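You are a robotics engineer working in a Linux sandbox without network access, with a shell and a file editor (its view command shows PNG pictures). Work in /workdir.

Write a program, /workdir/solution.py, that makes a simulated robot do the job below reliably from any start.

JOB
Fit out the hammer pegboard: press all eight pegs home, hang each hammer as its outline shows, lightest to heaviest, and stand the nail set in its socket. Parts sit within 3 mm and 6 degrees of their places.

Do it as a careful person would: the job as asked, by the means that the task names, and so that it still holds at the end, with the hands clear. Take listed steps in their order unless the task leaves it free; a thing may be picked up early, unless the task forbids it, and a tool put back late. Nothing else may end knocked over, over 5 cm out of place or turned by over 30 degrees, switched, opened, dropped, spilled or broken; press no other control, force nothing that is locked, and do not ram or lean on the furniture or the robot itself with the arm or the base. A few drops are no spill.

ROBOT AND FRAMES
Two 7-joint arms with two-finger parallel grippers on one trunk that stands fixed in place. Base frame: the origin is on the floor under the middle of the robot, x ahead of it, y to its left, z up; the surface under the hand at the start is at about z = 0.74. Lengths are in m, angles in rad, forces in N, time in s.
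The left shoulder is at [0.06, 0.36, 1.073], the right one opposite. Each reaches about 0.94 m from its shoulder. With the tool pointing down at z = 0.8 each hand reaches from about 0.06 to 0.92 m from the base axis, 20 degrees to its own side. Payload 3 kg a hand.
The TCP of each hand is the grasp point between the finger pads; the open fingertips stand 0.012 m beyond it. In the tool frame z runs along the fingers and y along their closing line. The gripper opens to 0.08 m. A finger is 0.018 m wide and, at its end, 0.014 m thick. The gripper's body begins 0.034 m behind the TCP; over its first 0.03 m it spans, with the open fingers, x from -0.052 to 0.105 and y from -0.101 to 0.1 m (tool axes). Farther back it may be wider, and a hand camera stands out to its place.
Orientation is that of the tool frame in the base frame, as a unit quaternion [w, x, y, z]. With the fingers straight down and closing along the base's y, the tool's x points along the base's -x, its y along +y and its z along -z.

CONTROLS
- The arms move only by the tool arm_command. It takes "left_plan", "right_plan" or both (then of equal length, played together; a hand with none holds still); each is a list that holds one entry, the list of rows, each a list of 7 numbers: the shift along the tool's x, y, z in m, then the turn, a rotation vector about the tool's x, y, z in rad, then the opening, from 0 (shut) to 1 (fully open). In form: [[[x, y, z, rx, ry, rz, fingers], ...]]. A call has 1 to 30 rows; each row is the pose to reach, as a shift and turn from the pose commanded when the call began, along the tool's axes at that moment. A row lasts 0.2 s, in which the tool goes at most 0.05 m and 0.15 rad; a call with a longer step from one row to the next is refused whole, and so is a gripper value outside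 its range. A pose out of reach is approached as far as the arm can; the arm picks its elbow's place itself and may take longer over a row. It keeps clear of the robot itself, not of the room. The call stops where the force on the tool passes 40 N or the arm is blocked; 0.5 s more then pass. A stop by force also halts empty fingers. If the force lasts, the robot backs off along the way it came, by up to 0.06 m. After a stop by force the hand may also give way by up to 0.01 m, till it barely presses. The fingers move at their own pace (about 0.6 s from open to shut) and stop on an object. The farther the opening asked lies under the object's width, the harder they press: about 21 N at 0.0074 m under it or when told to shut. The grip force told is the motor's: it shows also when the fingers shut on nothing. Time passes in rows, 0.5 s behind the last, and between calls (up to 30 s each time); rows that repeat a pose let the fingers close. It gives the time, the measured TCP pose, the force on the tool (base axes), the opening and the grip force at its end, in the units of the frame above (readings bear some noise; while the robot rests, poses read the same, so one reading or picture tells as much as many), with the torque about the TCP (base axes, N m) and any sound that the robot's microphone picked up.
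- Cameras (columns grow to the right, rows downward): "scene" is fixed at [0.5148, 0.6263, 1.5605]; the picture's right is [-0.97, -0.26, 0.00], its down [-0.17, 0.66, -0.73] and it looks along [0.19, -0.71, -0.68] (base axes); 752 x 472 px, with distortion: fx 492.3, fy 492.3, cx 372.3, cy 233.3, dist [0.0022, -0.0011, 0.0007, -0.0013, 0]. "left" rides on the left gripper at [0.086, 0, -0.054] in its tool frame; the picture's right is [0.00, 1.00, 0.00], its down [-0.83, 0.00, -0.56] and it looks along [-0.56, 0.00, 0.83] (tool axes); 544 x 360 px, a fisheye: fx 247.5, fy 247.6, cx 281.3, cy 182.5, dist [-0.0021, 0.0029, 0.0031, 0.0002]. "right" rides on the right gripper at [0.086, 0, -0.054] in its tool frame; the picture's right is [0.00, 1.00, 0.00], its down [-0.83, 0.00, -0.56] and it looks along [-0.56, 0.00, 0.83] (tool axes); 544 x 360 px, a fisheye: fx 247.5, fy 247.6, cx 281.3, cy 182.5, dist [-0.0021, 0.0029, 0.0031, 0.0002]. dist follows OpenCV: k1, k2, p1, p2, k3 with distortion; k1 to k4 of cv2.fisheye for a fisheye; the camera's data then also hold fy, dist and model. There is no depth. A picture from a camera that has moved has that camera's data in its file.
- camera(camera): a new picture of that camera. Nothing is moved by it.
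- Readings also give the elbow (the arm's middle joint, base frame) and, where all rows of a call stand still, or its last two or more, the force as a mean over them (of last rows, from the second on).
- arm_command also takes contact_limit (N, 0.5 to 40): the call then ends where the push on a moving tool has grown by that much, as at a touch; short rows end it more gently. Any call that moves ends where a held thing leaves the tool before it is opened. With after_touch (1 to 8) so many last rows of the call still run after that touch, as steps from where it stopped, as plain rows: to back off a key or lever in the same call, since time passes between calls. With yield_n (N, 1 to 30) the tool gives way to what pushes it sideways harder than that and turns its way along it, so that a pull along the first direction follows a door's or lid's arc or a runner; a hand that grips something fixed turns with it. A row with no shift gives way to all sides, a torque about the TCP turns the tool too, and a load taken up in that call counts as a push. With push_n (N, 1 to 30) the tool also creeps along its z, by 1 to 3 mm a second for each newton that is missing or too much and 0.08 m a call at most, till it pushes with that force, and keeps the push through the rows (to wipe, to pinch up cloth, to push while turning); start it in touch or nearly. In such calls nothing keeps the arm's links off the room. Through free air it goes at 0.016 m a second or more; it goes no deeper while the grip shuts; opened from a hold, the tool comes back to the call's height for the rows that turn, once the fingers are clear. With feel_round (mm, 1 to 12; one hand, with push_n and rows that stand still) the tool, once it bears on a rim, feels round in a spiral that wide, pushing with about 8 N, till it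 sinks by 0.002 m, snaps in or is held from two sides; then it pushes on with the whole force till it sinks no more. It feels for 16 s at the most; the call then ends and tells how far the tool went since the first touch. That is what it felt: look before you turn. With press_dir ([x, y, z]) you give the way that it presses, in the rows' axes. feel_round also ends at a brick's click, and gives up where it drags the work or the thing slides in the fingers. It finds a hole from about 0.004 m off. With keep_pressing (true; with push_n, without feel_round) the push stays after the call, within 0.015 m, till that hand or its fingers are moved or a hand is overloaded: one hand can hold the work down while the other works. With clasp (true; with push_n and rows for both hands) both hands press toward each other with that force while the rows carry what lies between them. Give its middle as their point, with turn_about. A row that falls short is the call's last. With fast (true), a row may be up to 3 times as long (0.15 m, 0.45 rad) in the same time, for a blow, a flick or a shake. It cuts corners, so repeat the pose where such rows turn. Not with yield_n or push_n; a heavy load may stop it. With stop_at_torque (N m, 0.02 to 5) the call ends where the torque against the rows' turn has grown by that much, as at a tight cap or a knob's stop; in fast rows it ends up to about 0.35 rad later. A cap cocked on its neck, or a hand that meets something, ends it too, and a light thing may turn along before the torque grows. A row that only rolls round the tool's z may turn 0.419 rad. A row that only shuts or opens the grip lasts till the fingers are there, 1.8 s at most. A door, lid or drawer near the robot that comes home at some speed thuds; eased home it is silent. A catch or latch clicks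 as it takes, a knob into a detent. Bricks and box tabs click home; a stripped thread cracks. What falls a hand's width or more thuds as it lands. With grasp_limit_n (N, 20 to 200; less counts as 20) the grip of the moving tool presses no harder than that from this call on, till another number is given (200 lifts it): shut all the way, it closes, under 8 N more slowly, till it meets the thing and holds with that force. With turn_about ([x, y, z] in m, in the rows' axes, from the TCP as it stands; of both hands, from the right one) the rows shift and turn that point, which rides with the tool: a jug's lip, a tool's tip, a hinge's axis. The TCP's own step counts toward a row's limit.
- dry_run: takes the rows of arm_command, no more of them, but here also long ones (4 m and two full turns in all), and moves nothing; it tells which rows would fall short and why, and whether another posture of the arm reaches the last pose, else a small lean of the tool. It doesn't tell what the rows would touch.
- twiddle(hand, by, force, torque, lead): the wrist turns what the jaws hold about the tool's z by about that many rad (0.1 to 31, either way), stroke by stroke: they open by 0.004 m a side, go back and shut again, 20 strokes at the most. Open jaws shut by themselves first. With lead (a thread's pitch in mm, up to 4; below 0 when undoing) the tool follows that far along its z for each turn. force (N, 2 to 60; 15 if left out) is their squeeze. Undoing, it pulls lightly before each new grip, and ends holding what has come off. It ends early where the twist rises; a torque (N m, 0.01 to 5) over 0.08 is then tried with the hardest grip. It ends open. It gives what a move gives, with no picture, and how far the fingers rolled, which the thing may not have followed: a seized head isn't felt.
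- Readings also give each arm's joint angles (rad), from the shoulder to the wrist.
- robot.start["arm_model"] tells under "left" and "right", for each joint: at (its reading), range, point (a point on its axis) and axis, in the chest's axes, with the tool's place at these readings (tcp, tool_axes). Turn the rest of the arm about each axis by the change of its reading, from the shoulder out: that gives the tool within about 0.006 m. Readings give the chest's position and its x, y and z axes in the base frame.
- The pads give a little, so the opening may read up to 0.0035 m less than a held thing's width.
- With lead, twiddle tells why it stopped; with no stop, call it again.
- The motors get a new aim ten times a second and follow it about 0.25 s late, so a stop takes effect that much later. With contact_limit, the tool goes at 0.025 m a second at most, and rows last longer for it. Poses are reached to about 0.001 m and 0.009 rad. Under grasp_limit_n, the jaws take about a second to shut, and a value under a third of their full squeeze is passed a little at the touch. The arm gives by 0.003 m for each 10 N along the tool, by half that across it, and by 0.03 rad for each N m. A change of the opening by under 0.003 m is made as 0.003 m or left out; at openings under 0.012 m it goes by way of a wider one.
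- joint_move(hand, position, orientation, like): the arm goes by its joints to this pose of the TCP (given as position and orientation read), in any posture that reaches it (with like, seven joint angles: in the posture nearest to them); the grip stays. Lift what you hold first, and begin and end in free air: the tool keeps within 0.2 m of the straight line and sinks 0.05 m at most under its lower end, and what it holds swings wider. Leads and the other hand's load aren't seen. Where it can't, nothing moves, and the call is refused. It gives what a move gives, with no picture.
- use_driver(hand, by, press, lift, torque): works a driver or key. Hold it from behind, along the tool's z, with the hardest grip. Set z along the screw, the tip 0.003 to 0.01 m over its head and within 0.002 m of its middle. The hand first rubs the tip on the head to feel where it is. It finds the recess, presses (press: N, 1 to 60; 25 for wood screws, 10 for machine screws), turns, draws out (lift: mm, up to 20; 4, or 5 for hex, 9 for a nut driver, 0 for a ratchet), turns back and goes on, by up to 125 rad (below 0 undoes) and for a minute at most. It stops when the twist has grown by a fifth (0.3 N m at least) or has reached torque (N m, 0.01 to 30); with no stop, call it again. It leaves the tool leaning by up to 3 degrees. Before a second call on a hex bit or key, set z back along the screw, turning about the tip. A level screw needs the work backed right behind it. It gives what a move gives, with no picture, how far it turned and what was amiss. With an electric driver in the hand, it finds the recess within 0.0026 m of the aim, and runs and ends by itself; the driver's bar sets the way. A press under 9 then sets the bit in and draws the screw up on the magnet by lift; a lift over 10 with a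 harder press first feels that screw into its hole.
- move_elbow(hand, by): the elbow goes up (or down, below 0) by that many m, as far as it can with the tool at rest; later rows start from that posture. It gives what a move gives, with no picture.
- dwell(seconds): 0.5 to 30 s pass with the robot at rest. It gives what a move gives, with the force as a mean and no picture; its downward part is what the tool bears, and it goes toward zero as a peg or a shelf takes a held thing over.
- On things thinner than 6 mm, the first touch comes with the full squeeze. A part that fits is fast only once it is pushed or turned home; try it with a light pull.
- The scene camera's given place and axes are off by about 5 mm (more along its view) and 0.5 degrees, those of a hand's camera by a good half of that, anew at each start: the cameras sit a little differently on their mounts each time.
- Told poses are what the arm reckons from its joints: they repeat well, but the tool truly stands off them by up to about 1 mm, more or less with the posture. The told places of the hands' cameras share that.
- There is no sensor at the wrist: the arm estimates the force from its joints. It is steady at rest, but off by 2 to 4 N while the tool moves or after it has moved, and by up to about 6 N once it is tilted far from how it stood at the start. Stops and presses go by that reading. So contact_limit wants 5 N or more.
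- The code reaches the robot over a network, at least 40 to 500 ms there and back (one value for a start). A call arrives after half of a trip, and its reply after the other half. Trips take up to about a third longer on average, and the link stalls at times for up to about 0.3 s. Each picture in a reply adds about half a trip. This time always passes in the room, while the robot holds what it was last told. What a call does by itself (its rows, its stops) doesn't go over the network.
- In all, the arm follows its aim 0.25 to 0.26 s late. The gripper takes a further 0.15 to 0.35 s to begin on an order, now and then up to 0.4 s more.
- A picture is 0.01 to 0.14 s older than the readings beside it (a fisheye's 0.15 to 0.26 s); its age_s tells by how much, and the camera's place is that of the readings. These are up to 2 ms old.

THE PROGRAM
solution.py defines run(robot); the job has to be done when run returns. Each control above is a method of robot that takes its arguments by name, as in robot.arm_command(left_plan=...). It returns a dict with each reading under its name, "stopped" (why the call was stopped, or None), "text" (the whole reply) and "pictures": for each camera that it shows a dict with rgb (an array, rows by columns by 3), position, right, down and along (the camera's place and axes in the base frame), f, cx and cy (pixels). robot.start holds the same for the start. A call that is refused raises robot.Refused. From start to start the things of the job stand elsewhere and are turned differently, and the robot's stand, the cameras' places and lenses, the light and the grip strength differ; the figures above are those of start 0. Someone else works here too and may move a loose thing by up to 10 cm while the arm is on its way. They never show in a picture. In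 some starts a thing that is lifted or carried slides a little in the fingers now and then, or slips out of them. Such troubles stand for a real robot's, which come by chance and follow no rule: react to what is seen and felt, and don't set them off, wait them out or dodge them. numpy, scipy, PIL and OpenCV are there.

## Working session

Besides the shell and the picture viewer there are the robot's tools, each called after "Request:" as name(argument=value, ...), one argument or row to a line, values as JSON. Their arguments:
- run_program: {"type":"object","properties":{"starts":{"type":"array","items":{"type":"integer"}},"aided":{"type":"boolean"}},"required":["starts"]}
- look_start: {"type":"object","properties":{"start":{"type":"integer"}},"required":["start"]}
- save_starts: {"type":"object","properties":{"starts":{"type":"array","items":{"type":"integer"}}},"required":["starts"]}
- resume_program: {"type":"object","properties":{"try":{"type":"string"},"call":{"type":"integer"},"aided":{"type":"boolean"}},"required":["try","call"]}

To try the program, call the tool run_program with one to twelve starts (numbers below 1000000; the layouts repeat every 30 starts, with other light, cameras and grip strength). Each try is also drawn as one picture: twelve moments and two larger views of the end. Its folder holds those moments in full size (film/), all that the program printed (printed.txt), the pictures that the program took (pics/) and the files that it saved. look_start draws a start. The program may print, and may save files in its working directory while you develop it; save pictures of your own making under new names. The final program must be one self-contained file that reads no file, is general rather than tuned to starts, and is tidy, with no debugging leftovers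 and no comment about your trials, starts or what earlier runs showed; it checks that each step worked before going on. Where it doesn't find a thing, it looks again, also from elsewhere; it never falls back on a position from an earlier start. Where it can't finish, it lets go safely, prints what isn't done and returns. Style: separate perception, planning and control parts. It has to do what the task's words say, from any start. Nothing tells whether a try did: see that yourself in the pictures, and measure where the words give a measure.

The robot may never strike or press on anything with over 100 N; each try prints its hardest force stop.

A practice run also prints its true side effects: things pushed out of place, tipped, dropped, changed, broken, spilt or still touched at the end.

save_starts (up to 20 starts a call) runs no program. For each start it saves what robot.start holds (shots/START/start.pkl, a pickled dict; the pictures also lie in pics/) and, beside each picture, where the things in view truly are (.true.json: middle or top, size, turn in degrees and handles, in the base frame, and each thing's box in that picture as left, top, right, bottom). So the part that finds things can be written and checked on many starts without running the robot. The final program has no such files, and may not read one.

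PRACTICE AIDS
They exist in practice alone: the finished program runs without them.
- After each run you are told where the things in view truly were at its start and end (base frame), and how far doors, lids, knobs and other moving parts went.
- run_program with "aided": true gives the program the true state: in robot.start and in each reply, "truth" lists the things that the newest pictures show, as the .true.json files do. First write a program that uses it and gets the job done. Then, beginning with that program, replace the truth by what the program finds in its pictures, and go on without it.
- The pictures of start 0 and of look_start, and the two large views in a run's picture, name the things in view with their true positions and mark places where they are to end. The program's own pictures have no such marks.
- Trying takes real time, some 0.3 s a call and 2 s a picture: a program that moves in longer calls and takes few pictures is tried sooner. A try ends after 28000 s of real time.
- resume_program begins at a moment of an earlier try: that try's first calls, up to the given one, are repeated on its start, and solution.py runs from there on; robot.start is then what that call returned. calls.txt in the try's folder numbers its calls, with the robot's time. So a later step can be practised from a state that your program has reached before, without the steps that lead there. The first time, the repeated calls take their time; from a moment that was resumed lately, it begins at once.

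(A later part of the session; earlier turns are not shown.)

Request:
run_program(
  starts=[76517,77538,78559,79580,80601,81622,82643,83664,84685,85706,86727,87748],
)

```text
start 76517: the program ran to its end; ended at 899 s after 474 calls; force stops 0; side effects: none; picture: runs/040_start76517/film.png
truly, at the start (base frame, m): yellow tack hammer middle [0.717, -0.15, 0.748], turned -90.0 degrees; green curved claw hammer middle [0.745, -0.279, 0.751], turned -100.0 degrees; black straight claw hammer middle [0.736, 0.26, 0.752], turned -90.0 degrees; white cross peen hammer middle [0.746, 0.123, 0.753], turned -82.0 degrees; nail set middle [0.734, -0.384, 0.756], turned -90.0 degrees; hammer peg middle [0.672, 0.009, 0.782], turned -90.0 degrees; hammer peg middle [0.672, -0.039, 0.782], turned -90.0 degrees; hammer peg middle [0.714, 0.009, 0.782], turned -90.0 degrees; hammer peg middle [0.714, -0.039, 0.782], turned -90.0 degrees; hammer peg middle [0.756, 0.009, 0.782], turned -90.0 degrees; hammer peg middle [0.756, -0.039, 0.782], turned -90.0 degrees; hammer peg middle [0.798, 0.009, 0.782], turned -90.0 degrees; hammer peg middle [0.798, -0.039, 0.782], turned -90.0 degrees
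truly, at the end (base frame, m): yellow tack hammer middle [0.907, 0.188, 0.917], turned -90.0 degrees; green curved claw hammer middle [0.904, 0.071, 0.905], turned -91.0 degrees; black straight claw hammer middle [0.903, -0.071, 0.9], turned -90.0 degrees; white cross peen hammer middle [0.9, -0.194, 0.909], turned -90.0 degrees; nail set middle [0.89, -0.259, 0.877], turned -89.0 degrees; hammer peg middle [0.898, 0.164, 1.008], turned 90.0 degrees; hammer peg middle [0.898, 0.206, 1.008], turned -90.0 degrees; hammer peg middle [0.898, 0.095, 1.006], turned 90.0 degrees; hammer peg middle [0.898, 0.048, 1.001], turned 89.0 degrees; hammer peg middle [0.898, -0.092, 1.007], turned 91.0 degrees; hammer peg middle [0.898, -0.044, 1.0], turned 90.0 degrees; hammer peg middle [0.898, -0.215, 0.991], turned 3.0 degrees; hammer peg middle [0.898, -0.169, 0.991], turned -86.0 degrees
Done: the pegs, the hammers and the nail set are home.

start 77538: the program ran to its end; ended at 859 s after 446 calls; force stops 0; side effects: none; picture: runs/040_start77538/film.png
truly, at the start (base frame, m): yellow tack hammer middle [0.716, -0.043, 0.748], turned -90.0 degrees; green curved claw hammer middle [0.76, -0.173, 0.751], turned -91.0 degrees; black straight claw hammer middle [0.732, 0.399, 0.752], turned -90.0 degrees; white cross peen hammer middle [0.711, 0.197, 0.753], turned -98.0 degrees; nail set middle [0.734, -0.284, 0.756], turned -90.0 degrees; hammer peg middle [0.672, 0.109, 0.782], turned -90.0 degrees; hammer peg middle [0.672, 0.061, 0.782], turned -90.0 degrees; hammer peg middle [0.714, 0.109, 0.782], turned -90.0 degrees; hammer peg middle [0.714, 0.061, 0.782], turned -90.0 degrees; hammer peg middle [0.756, 0.109, 0.782], turned -90.0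 degrees; hammer peg middle [0.756, 0.061, 0.782], turned -90.0 degrees; hammer peg middle [0.798, 0.109, 0.782], turned -90.0 degrees; hammer peg middle [0.798, 0.061, 0.782], turned -90.0 degrees
truly, at the end (base frame, m): yellow tack hammer middle [0.905, 0.289, 0.917], turned -90.0 degrees; green curved claw hammer middle [0.905, 0.171, 0.904], turned -91.0 degrees; black straight claw hammer middle [0.903, 0.029, 0.9], turned -90.0 degrees; white cross peen hammer middle [0.901, -0.093, 0.909], turned -90.0 degrees; nail set middle [0.889, -0.16, 0.877], turned -89.0 degrees; hammer peg middle [0.898, -0.069, 0.991], turned -156.0 degrees; hammer peg middle [0.898, -0.115, 0.991], turned 91.0 degrees; hammer peg middle [0.898, 0.056, 1.001], turned 36.0 degrees; hammer peg middle [0.898, 0.008, 1.007], turned 92.0 degrees; hammer peg middle [0.898, 0.149, 1.001], turned 89.0 degrees; hammer peg middle [0.898, 0.195, 1.005], turned -90.0 degrees; hammer peg middle [0.898, 0.306, 1.008], turned -90.0 degrees; hammer peg middle [0.898, 0.264, 1.008], turned 91.0 degrees
8 oz curved claw hammer: it doesn't sit right
Done: the pegs, the hammers and the nail set are home.

start 78559: the program ran to its end; ended at 866 s after 425 calls; force stops 0; side effects: none; picture: runs/040_start78559/film.png
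truly, at the start (base frame, m): yellow tack hammer middle [0.724, -0.146, 0.748], turned -94.0 degrees; green curved claw hammer middle [0.719, -0.273, 0.751], turned -90.0 degrees; black straight claw hammer middle [0.68, 0.266, 0.752], turned -89.0 degrees; white cross peen hammer middle [0.69, 0.124, 0.753], turned -97.0 degrees; nail set middle [0.684, -0.384, 0.756], turned -90.0 degrees; hammer peg middle [0.622, 0.009, 0.782], turned -90.0 degrees; hammer peg middle [0.622, -0.039, 0.782], turned -90.0 degrees; hammer peg middle [0.664, 0.009, 0.782], turned -90.0 degrees; hammer peg middle [0.664, -0.039, 0.782], turned -90.0 degrees; hammer peg middle [0.706, 0.009, 0.782], turned -90.0 degrees; hammer peg middle [0.706, -0.039, 0.782], turned -90.0 degrees; hammer peg middle [0.748, 0.009, 0.782], turned -90.0 degrees; hammer peg middle [0.748, -0.039, 0.782], turned -90.0 degrees
truly, at the end (base frame, m): yellow tack hammer middle [0.857, 0.188, 0.917], turned -90.0 degrees; green curved claw hammer middle [0.854, 0.071, 0.905], turned -90.0 degrees; black straight claw hammer middle [0.852, -0.071, 0.901], turned -90.0 degrees; white cross peen hammer middle [0.851, -0.195, 0.909], turned -89.0 degrees; nail set middle [0.84, -0.258, 0.877], turned -90.0 degrees; hammer peg middle [0.848, 0.164, 1.008], turned 90.0 degrees; hammer peg middle [0.848, 0.206, 1.008], turned -90.0 degrees; hammer peg middle [0.848, 0.095, 1.006], turned 91.0 degrees; hammer peg middle [0.848, 0.049, 1.001], turned 89.0 degrees; hammer peg middle [0.848, -0.044, 1.001], turned 90.0 degrees; hammer peg middle [0.848, -0.092, 1.007], turned 50.0 degrees; hammer peg middle [0.848, -0.215, 0.991], turned -88.0 degrees; hammer peg middle [0.848, -0.169, 0.991], turned -90.0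 degrees
Done: the pegs, the hammers and the nail set are home.

start 79580: the program ran to its end; ended at 836 s after 451 calls; force stops 0; side effects: none; picture: runs/040_start79580/film.png
truly, at the start (base frame, m): yellow tack hammer middle [0.704, -0.161, 0.748], turned -94.0 degrees; green curved claw hammer middle [0.761, -0.296, 0.751], turned -98.0 degrees; black straight claw hammer middle [0.743, 0.29, 0.752], turned -83.0 degrees; white cross peen hammer middle [0.712, 0.125, 0.753], turned -80.0 degrees; nail set middle [0.734, -0.384, 0.756], turned -90.0 degrees; hammer peg middle [0.672, 0.009, 0.782], turned -90.0 degrees; hammer peg middle [0.672, -0.039, 0.782], turned -90.0 degrees; hammer peg middle [0.714, 0.009, 0.782], turned -90.0 degrees; hammer peg middle [0.714, -0.039, 0.782], turned -90.0 degrees; hammer peg middle [0.756, 0.009, 0.782], turned -90.0 degrees; hammer peg middle [0.756, -0.039, 0.782], turned -90.0 degrees; hammer peg middle [0.798, 0.009, 0.782], turned -90.0 degrees; hammer peg middle [0.798, -0.039, 0.782], turned -90.0 degrees
truly, at the end (base frame, m): yellow tack hammer middle [0.906, 0.188, 0.917], turned -90.0 degrees; green curved claw hammer middle [0.903, 0.071, 0.905], turned -91.0 degrees; black straight claw hammer middle [0.903, -0.071, 0.901], turned -90.0 degrees; white cross peen hammer middle [0.902, -0.194, 0.909], turned -89.0 degrees; nail set middle [0.889, -0.259, 0.877], turned -90.0 degrees; hammer peg middle [0.898, 0.164, 1.008], turned 90.0 degrees; hammer peg middle [0.898, 0.206, 1.008], turned -90.0 degrees; hammer peg middle [0.898, 0.095, 1.006], turned 90.0 degrees; hammer peg middle [0.898, 0.048, 1.001], turned 25.0 degrees; hammer peg middle [0.898, -0.092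, 1.007], turned 91.0 degrees; hammer peg middle [0.898, -0.044, 1.001], turned 90.0 degrees; hammer peg middle [0.898, -0.215, 0.991], turned 8.0 degrees; hammer peg middle [0.898, -0.169, 0.991], turned -86.0 degrees
Done: the pegs, the hammers and the nail set are home.

start 80601: the program ran to its end; ended at 758 s after 410 calls; force stops 0; side effects: none; picture: runs/040_start80601/film.png
truly, at the start (base frame, m): yellow tack hammer middle [0.667, -0.151, 0.748], turned -106.0 degrees; green curved claw hammer middle [0.661, -0.308, 0.751], turned -88.0 degrees; black straight claw hammer middle [0.702, 0.281, 0.752], turned -90.0 degrees; white cross peen hammer middle [0.723, 0.122, 0.753], turned -84.0 degrees; nail set middle [0.684, -0.384, 0.756], turned -90.0 degrees; hammer peg middle [0.622, 0.009, 0.782], turned -90.0 degrees; hammer peg middle [0.622, -0.039, 0.782], turned -90.0 degrees; hammer peg middle [0.664, 0.009, 0.782], turned -90.0 degrees; hammer peg middle [0.664, -0.039, 0.782], turned -90.0 degrees; hammer peg middle [0.706, 0.009, 0.782], turned -90.0 degrees; hammer peg middle [0.706, -0.039, 0.782], turned -90.0 degrees; hammer peg middle [0.748, 0.009, 0.782], turned -90.0 degrees; hammer peg middle [0.748, -0.039, 0.782], turned -90.0 degrees
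truly, at the end (base frame, m): yellow tack hammer middle [0.855, 0.19, 0.917], turned -90.0 degrees; green curved claw hammer middle [0.852, 0.072, 0.905], turned -91.0 degrees; black straight claw hammer middle [0.853, -0.071, 0.901], turned -90.0 degrees; white cross peen hammer middle [0.851, -0.194, 0.909], turned -90.0 degrees; nail set middle [0.841, -0.258, 0.877], turned -89.0 degrees; hammer peg middle [0.848, 0.164, 1.008], turned 90.0 degrees; hammer peg middle [0.848, 0.206, 1.008], turned -90.0 degrees; hammer peg middle [0.848, 0.095, 1.006], turned 90.0 degrees; hammer peg middle [0.848, 0.049, 1.001], turned 89.0 degrees; hammer peg middle [0.848, -0.044, 1.001], turned 90.0 degrees; hammer peg middle [0.848, -0.093, 1.007], turned 14.0 degrees; hammer peg middle [0.848, -0.215, 0.991], turned -88.0 degrees; hammer peg middle [0.848, -0.169, 0.991], turned -90.0 degrees
Done: the pegs, the hammers and the nail set are home.

start 81622: the program ran to its end; ended at 815 s after 431 calls; force stops 0; side effects: none; picture: runs/040_start81622/film.png
truly, at the start (base frame, m): yellow tack hammer middle [0.717, -0.146, 0.748], turned -86.0 degrees; green curved claw hammer middle [0.668, -0.311, 0.751], turned -89.0 degrees; black straight claw hammer middle [0.711, 0.302, 0.752], turned -89.0 degrees; white cross peen hammer middle [0.734, 0.134, 0.753], turned -83.0 degrees; nail set middle [0.684, -0.384, 0.756], turned -90.0 degrees; hammer peg middle [0.622, 0.009, 0.782], turned -90.0 degrees; hammer peg middle [0.622, -0.039, 0.782], turned -90.0 degrees; hammer peg middle [0.664, 0.009, 0.782], turned -90.0 degrees; hammer peg middle [0.664, -0.039, 0.782], turned -90.0 degrees; hammer peg middle [0.706, 0.009, 0.782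], turned -90.0 degrees; hammer peg middle [0.706, -0.039, 0.782], turned -90.0 degrees; hammer peg middle [0.748, 0.009, 0.782], turned -90.0 degrees; hammer peg middle [0.748, -0.039, 0.782], turned -90.0 degrees
truly, at the end (base frame, m): yellow tack hammer middle [0.855, 0.189, 0.917], turned -90.0 degrees; green curved claw hammer middle [0.853, 0.071, 0.905], turned -90.0 degrees; black straight claw hammer middle [0.853, -0.071, 0.9], turned -90.0 degrees; white cross peen hammer middle [0.851, -0.194, 0.909], turned -89.0 degrees; nail set middle [0.84, -0.259, 0.877], turned -90.0 degrees; hammer peg middle [0.848, 0.164, 1.008], turned 90.0 degrees; hammer peg middle [0.848, 0.206, 1.008], turned -90.0 degrees; hammer peg middle [0.848, 0.095, 1.006], turned 90.0 degrees; hammer peg middle [0.848, 0.048, 1.001], turned 90.0 degrees; hammer peg middle [0.848, -0.044, 1.001], turned 89.0 degrees; hammer peg middle [0.848, -0.093, 1.007], turned 29.0 degrees; hammer peg middle [0.848, -0.215, 0.991], turned -87.0 degrees; hammer peg middle [0.848, -0.169, 0.991], turned -90.0 degrees
Done: the pegs, the hammers and the nail set are home.

start 82643: the program ran to its end; ended at 742 s after 408 calls; force stops 0; side effects: none; picture: runs/040_start82643/film.png
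truly, at the start (base frame, m): yellow tack hammer middle [0.664, -0.042, 0.748], turned -90.0 degrees; green curved claw hammer middle [0.685, -0.175, 0.751], turned -90.0 degrees; black straight claw hammer middle [0.713, 0.384, 0.752], turned -80.0 degrees; white cross peen hammer middle [0.728, 0.228, 0.753], turned -95.0 degrees; nail set middle [0.684, -0.284, 0.756], turned -90.0 degrees; hammer peg middle [0.622, 0.109, 0.782], turned -90.0 degrees; hammer peg middle [0.622, 0.061, 0.782], turned -90.0 degrees; hammer peg middle [0.664, 0.109, 0.782], turned -90.0 degrees; hammer peg middle [0.664, 0.061, 0.782], turned -90.0 degrees; hammer peg middle [0.706, 0.109, 0.782], turned -90.0 degrees; hammer peg middle [0.706, 0.061, 0.782], turned -90.0 degrees; hammer peg middle [0.748, 0.109, 0.782], turned -90.0 degrees; hammer peg middle [0.748, 0.061, 0.782], turned -90.0 degrees
truly, at the end (base frame, m): yellow tack hammer middle [0.856, 0.288, 0.917], turned -90.0 degrees; green curved claw hammer middle [0.854, 0.171, 0.905], turned -91.0 degrees; black straight claw hammer middle [0.853, 0.029, 0.901], turned -90.0 degrees; white cross peen hammer middle [0.852, -0.094, 0.909], turned -89.0 degrees; nail set middle [0.841, -0.158, 0.877], turned -90.0 degrees; hammer peg middle [0.848, -0.069, 0.991], turned 92.0 degrees; hammer peg middle [0.848, -0.115, 0.991], turned 91.0 degrees; hammer peg middle [0.848, 0.056, 1.001], turned 179.0 degrees; hammer peg middle [0.848, 0.007, 1.007], turned 91.0 degrees; hammer peg middle [0.848, 0.149, 1.001], turned 90.0 degrees; hammer peg middle [0.848, 0.195, 1.006], turned -116.0 degrees; hammer peg middle [0.848, 0.264, 1.008], turned 91.0 degrees; hammer peg middle [0.848, 0.306, 1.008], turned -89.0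 degrees
Done: the pegs, the hammers and the nail set are home.

start 83664: the program ran to its end; ended at 987 s after 453 calls; force stops 0; side effects: none; picture: runs/040_start83664/film.png
truly, at the start (base frame, m): yellow tack hammer middle [0.707, -0.161, 0.748], turned -95.0 degrees; green curved claw hammer middle [0.723, -0.278, 0.751], turned -91.0 degrees; black straight claw hammer middle [0.755, 0.263, 0.752], turned -99.0 degrees; white cross peen hammer middle [0.711, 0.089, 0.753], turned -90.0 degrees; nail set middle [0.734, -0.384, 0.756], turned -90.0 degrees; hammer peg middle [0.672, 0.009, 0.782], turned -90.0 degrees; hammer peg middle [0.672, -0.039, 0.782], turned -90.0 degrees; hammer peg middle [0.714, 0.009, 0.782], turned -90.0 degrees; hammer peg middle [0.714, -0.039, 0.782], turned -90.0 degrees; hammer peg middle [0.756, 0.009, 0.782], turned -90.0 degrees; hammer peg middle [0.756, -0.039, 0.782], turned -90.0 degrees; hammer peg middle [0.798, 0.009, 0.782], turned -90.0 degrees; hammer peg middle [0.798, -0.039, 0.782], turned -90.0 degrees
truly, at the end (base frame, m): yellow tack hammer middle [0.905, 0.19, 0.917], turned -90.0 degrees; green curved claw hammer middle [0.906, 0.07, 0.904], turned -90.0 degrees; black straight claw hammer middle [0.904, -0.071, 0.901], turned -90.0 degrees; white cross peen hammer middle [0.901, -0.194, 0.909], turned -90.0 degrees; nail set middle [0.889, -0.26, 0.877], turned -90.0 degrees; hammer peg middle [0.898, 0.164, 1.008], turned 89.0 degrees; hammer peg middle [0.898, 0.206, 1.008], turned -91.0 degrees; hammer peg middle [0.898, 0.095, 1.005], turned 90.0 degrees; hammer peg middle [0.898, 0.049, 1.001], turned 24.0 degrees; hammer peg middle [0.898, -0.092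, 1.007], turned 91.0 degrees; hammer peg middle [0.898, -0.044, 1.001], turned 90.0 degrees; hammer peg middle [0.898, -0.215, 0.991], turned 23.0 degrees; hammer peg middle [0.898, -0.169, 0.991], turned -85.0 degrees
Done: the pegs, the hammers and the nail set are home.

start 84685: the program ran to its end; ended at 820 s after 430 calls; force stops 0; side effects: none; picture: runs/040_start84685/film.png
truly, at the start (base frame, m): yellow tack hammer middle [0.685, -0.232, 0.748], turned -92.0 degrees; green curved claw hammer middle [0.71, -0.35, 0.751], turned -92.0 degrees; black straight claw hammer middle [0.705, 0.21, 0.752], turned -85.0 degrees; white cross peen hammer middle [0.713, 0.054, 0.753], turned -81.0 degrees; nail set middle [0.684, -0.434, 0.756], turned -90.0 degrees; hammer peg middle [0.622, -0.041, 0.782], turned -90.0 degrees; hammer peg middle [0.622, -0.089, 0.782], turned -90.0 degrees; hammer peg middle [0.664, -0.041, 0.782], turned -90.0 degrees; hammer peg middle [0.664, -0.089, 0.782], turned -90.0 degrees; hammer peg middle [0.706, -0.041, 0.782], turned -90.0 degrees; hammer peg middle [0.706, -0.089, 0.782], turned -90.0 degrees; hammer peg middle [0.748, -0.041, 0.782], turned -90.0 degrees; hammer peg middle [0.748, -0.089, 0.782], turned -90.0 degrees
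truly, at the end (base frame, m): yellow tack hammer middle [0.856, 0.138, 0.917], turned -90.0 degrees; green curved claw hammer middle [0.854, 0.021, 0.905], turned -90.0 degrees; black straight claw hammer middle [0.853, -0.121, 0.901], turned -90.0 degrees; white cross peen hammer middle [0.85, -0.244, 0.909], turned -90.0 degrees; nail set middle [0.839, -0.308, 0.877], turned -89.0 degrees; hammer peg middle [0.848, 0.156, 1.008], turned 90.0 degrees; hammer peg middle [0.848, 0.114, 1.008], turned -77.0 degrees; hammer peg middle [0.848, 0.045, 1.006], turned 89.0 degrees; hammer peg middle [0.848, -0.001, 1.001], turned 89.0 degrees; hammer peg middle [0.848, -0.093, 1.001], turned 87.0 degrees; hammer peg middle [0.848, -0.142, 1.007], turned 91.0 degrees; hammer peg middle [0.848, -0.265, 0.991], turned -88.0 degrees; hammer peg middle [0.848, -0.219, 0.991], turned -90.0 degrees
Done: the pegs, the hammers and the nail set are home.

start 85706: the program ran to its end; ended at 885 s after 456 calls; force stops 0; side effects: none; picture: runs/040_start85706/film.png
truly, at the start (base frame, m): yellow tack hammer middle [0.688, -0.207, 0.748], turned -97.0 degrees; green curved claw hammer middle [0.693, -0.335, 0.751], turned -90.0 degrees; black straight claw hammer middle [0.72, 0.23, 0.752], turned -94.0 degrees; white cross peen hammer middle [0.743, 0.059, 0.753], turned -98.0 degrees; nail set middle [0.684, -0.434, 0.756], turned -90.0 degrees; hammer peg middle [0.622, -0.041, 0.782], turned -90.0 degrees; hammer peg middle [0.622, -0.089, 0.782], turned -90.0 degrees; hammer peg middle [0.664, -0.041, 0.782], turned -90.0 degrees; hammer peg middle [0.664, -0.089, 0.782], turned -90.0 degrees; hammer peg middle [0.706, -0.041, 0.782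], turned -90.0 degrees; hammer peg middle [0.706, -0.089, 0.782], turned -90.0 degrees; hammer peg middle [0.748, -0.041, 0.782], turned -90.0 degrees; hammer peg middle [0.748, -0.089, 0.782], turned -90.0 degrees
truly, at the end (base frame, m): yellow tack hammer middle [0.856, 0.138, 0.917], turned -90.0 degrees; green curved claw hammer middle [0.854, 0.022, 0.905], turned -90.0 degrees; black straight claw hammer middle [0.853, -0.121, 0.901], turned -90.0 degrees; white cross peen hammer middle [0.851, -0.244, 0.909], turned -90.0 degrees; nail set middle [0.841, -0.308, 0.877], turned -90.0 degrees; hammer peg middle [0.848, 0.156, 1.008], turned 90.0 degrees; hammer peg middle [0.848, 0.114, 1.008], turned 1.0 degrees; hammer peg middle [0.848, 0.045, 1.006], turned 90.0 degrees; hammer peg middle [0.848, -0.002, 1.001], turned 89.0 degrees; hammer peg middle [0.848, -0.094, 1.001], turned 87.0 degrees; hammer peg middle [0.848, -0.142, 1.007], turned 90.0 degrees; hammer peg middle [0.848, -0.265, 0.991], turned -88.0 degrees; hammer peg middle [0.848, -0.219, 0.991], turned -90.0 degrees
Done: the pegs, the hammers and the nail set are home.

start 86727: the program ran to its end; ended at 745 s after 393 calls; force stops 0; side effects: none; picture: runs/040_start86727/film.png
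truly, at the start (base frame, m): yellow tack hammer middle [0.663, -0.15, 0.748], turned -110.0 degrees; green curved claw hammer middle [0.687, -0.305, 0.751], turned -90.0 degrees; black straight claw hammer middle [0.72, 0.269, 0.752], turned -94.0 degrees; white cross peen hammer middle [0.658, 0.116, 0.753], turned -80.0 degrees; nail set middle [0.684, -0.384, 0.756], turned -90.0 degrees; hammer peg middle [0.622, 0.009, 0.782], turned -90.0 degrees; hammer peg middle [0.622, -0.039, 0.782], turned -90.0 degrees; hammer peg middle [0.664, 0.009, 0.782], turned -90.0 degrees; hammer peg middle [0.664, -0.039, 0.782], turned -90.0 degrees; hammer peg middle [0.706, 0.009, 0.782], turned -90.0 degrees; hammer peg middle [0.706, -0.039, 0.782], turned -90.0 degrees; hammer peg middle [0.748, 0.009, 0.782], turned -90.0 degrees; hammer peg middle [0.748, -0.039, 0.782], turned -90.0 degrees
truly, at the end (base frame, m): yellow tack hammer middle [0.856, 0.188, 0.917], turned -90.0 degrees; green curved claw hammer middle [0.853, 0.07, 0.905], turned -91.0 degrees; black straight claw hammer middle [0.853, -0.071, 0.901], turned -90.0 degrees; white cross peen hammer middle [0.85, -0.194, 0.909], turned -90.0 degrees; nail set middle [0.84, -0.258, 0.877], turned -90.0 degrees; hammer peg middle [0.848, 0.164, 1.008], turned 90.0 degrees; hammer peg middle [0.848, 0.206, 1.008], turned -90.0 degrees; hammer peg middle [0.848, 0.095, 1.005], turned 90.0 degrees; hammer peg middle [0.848, 0.049, 1.001], turned 89.0 degrees; hammer peg middle [0.848, -0.044, 1.001], turned 90.0 degrees; hammer peg middle [0.848, -0.093, 1.007], turned -40.0 degrees; hammer peg middle [0.848, -0.215, 0.991], turned -88.0 degrees; hammer peg middle [0.848, -0.169, 0.991], turned -90.0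 degrees
Done: the pegs, the hammers and the nail set are home.

start 87748: the program ran to its end; ended at 854 s after 423 calls; force stops 0; side effects: none; picture: runs/040_start87748/film.png
truly, at the start (base frame, m): yellow tack hammer middle [0.686, -0.143, 0.748], turned -86.0 degrees; green curved claw hammer middle [0.72, -0.261, 0.751], turned -91.0 degrees; black straight claw hammer middle [0.689, 0.275, 0.752], turned -89.0 degrees; white cross peen hammer middle [0.723, 0.122, 0.753], turned -100.0 degrees; nail set middle [0.684, -0.384, 0.756], turned -90.0 degrees; hammer peg middle [0.622, 0.009, 0.782], turned -90.0 degrees; hammer peg middle [0.622, -0.039, 0.782], turned -90.0 degrees; hammer peg middle [0.664, 0.009, 0.782], turned -90.0 degrees; hammer peg middle [0.664, -0.039, 0.782], turned -90.0 degrees; hammer peg middle [0.706, 0.009, 0.782], turned -90.0 degrees; hammer peg middle [0.706, -0.039, 0.782], turned -90.0 degrees; hammer peg middle [0.748, 0.009, 0.782], turned -90.0 degrees; hammer peg middle [0.748, -0.039, 0.782], turned -90.0 degrees
truly, at the end (base frame, m): yellow tack hammer middle [0.857, 0.188, 0.917], turned -90.0 degrees; green curved claw hammer middle [0.854, 0.071, 0.905], turned -90.0 degrees; black straight claw hammer middle [0.854, -0.071, 0.9], turned -90.0 degrees; white cross peen hammer middle [0.85, -0.193, 0.909], turned -90.0 degrees; nail set middle [0.839, -0.26, 0.877], turned -90.0 degrees; hammer peg middle [0.848, 0.164, 1.008], turned 90.0 degrees; hammer peg middle [0.848, 0.206, 1.008], turned -90.0 degrees; hammer peg middle [0.848, 0.096, 1.006], turned 90.0 degrees; hammer peg middle [0.848, 0.049, 1.001], turned 89.0 degrees; hammer peg middle [0.848, -0.044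, 1.001], turned 89.0 degrees; hammer peg middle [0.848, -0.093, 1.007], turned 7.0 degrees; hammer peg middle [0.848, -0.215, 0.991], turned -88.0 degrees; hammer peg middle [0.848, -0.169, 0.991], turned -90.0 degrees
Done: the pegs, the hammers and the nail set are home.
```

View /workdir/runs/040_start77538/film.png

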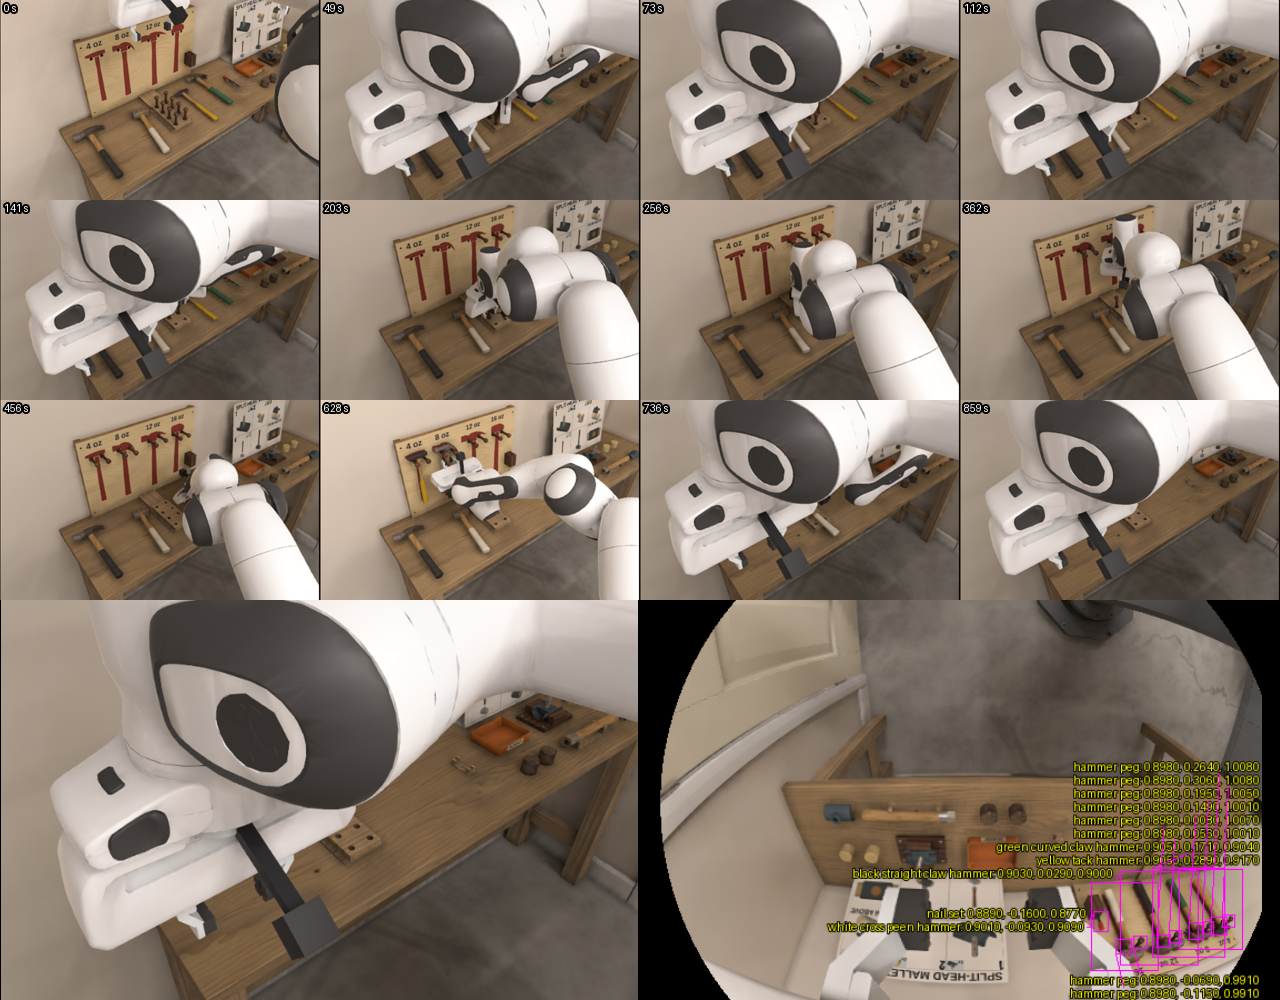

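```bash
cd /workdir && md5sum solution.py dev/solution_040.py; ls runs/040_start77538 runs/040_start77538/film; for d in runs/040_*; do echo "$d $(cat $d/printed.txt | tr '\n' '|') thuds: $(grep -ci thud $d/calls.txt)"; done; tail -3 runs/040_start77538/calls.txt | cut -c1-200
python3 - <<'EOF'
import glob,cv2,numpy as np
ims=[]
for d in sorted(glob.glob('/workdir/runs/040_*')):
    fs=sorted(glob.glob(d+'/pics/*.png'))[-2:]
    row=[cv2.resize(cv2.imread(f),(408,270),interpolation=cv2.INTER_AREA) for f in fs]
    im=np.hstack(row); cv2.putText(im,d.split('start')[-1],(8,22),0,0.7,(0,0,255),2); ims.append(im)
cv2.imwrite('/workdir/view/a.png',np.vstack([np.hstack(ims[k:k+2]) for k in range(0,12,2)]))
EOF
```

```text
3b05e45d26a8e5c55d6b70b16e70052c  solution.py
3b05e45d26a8e5c55d6b70b16e70052c  dev/solution_040.py
runs/040_start77538:
calls.txt
film
film.png
pics
printed.txt
solution.py

runs/040_start77538/film:
00_0s.png
01_49s.png
02_73s.png
03_112s.png
04_141s.png
05_203s.png
06_256s.png
07_362s.png
08_456s.png
09_628s.png
10_736s.png
11_859s.png
runs/040_start76517 Done: the pegs, the hammers and the nail set are home.| thuds: 0
runs/040_start77538 8 oz curved claw hammer: it doesn't sit right|Done: the pegs, the hammers and the nail set are home.| thuds: 0
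runs/040_start78559 Done: the pegs, the hammers and the nail set are home.| thuds: 0
runs/040_start79580 Done: the pegs, the hammers and the nail set are home.| thuds: 0
runs/040_start80601 Done: the pegs, the hammers and the nail set are home.| thuds: 0
runs/040_start81622 Done: the pegs, the hammers and the nail set are home.| thuds: 0
runs/040_start82643 Done: the pegs, the hammers and the nail set are home.| thuds: 0
runs/040_start83664 Done: the pegs, the hammers and the nail set are home.| thuds: 0
runs/040_start84685 Done: the pegs, the hammers and the nail set are home.| thuds: 0
runs/040_start85706 Done: the pegs, the hammers and the nail set are home.| thuds: 0
runs/040_start86727 Done: the pegs, the hammers and the nail set are home.| thuds: 0
runs/040_start87748 Done: the pegs, the hammers and the nail set are home.| thuds: 0
444 854.0 s joint_move
445 856.4 s joint_move
446 858.8 s joint_move
```

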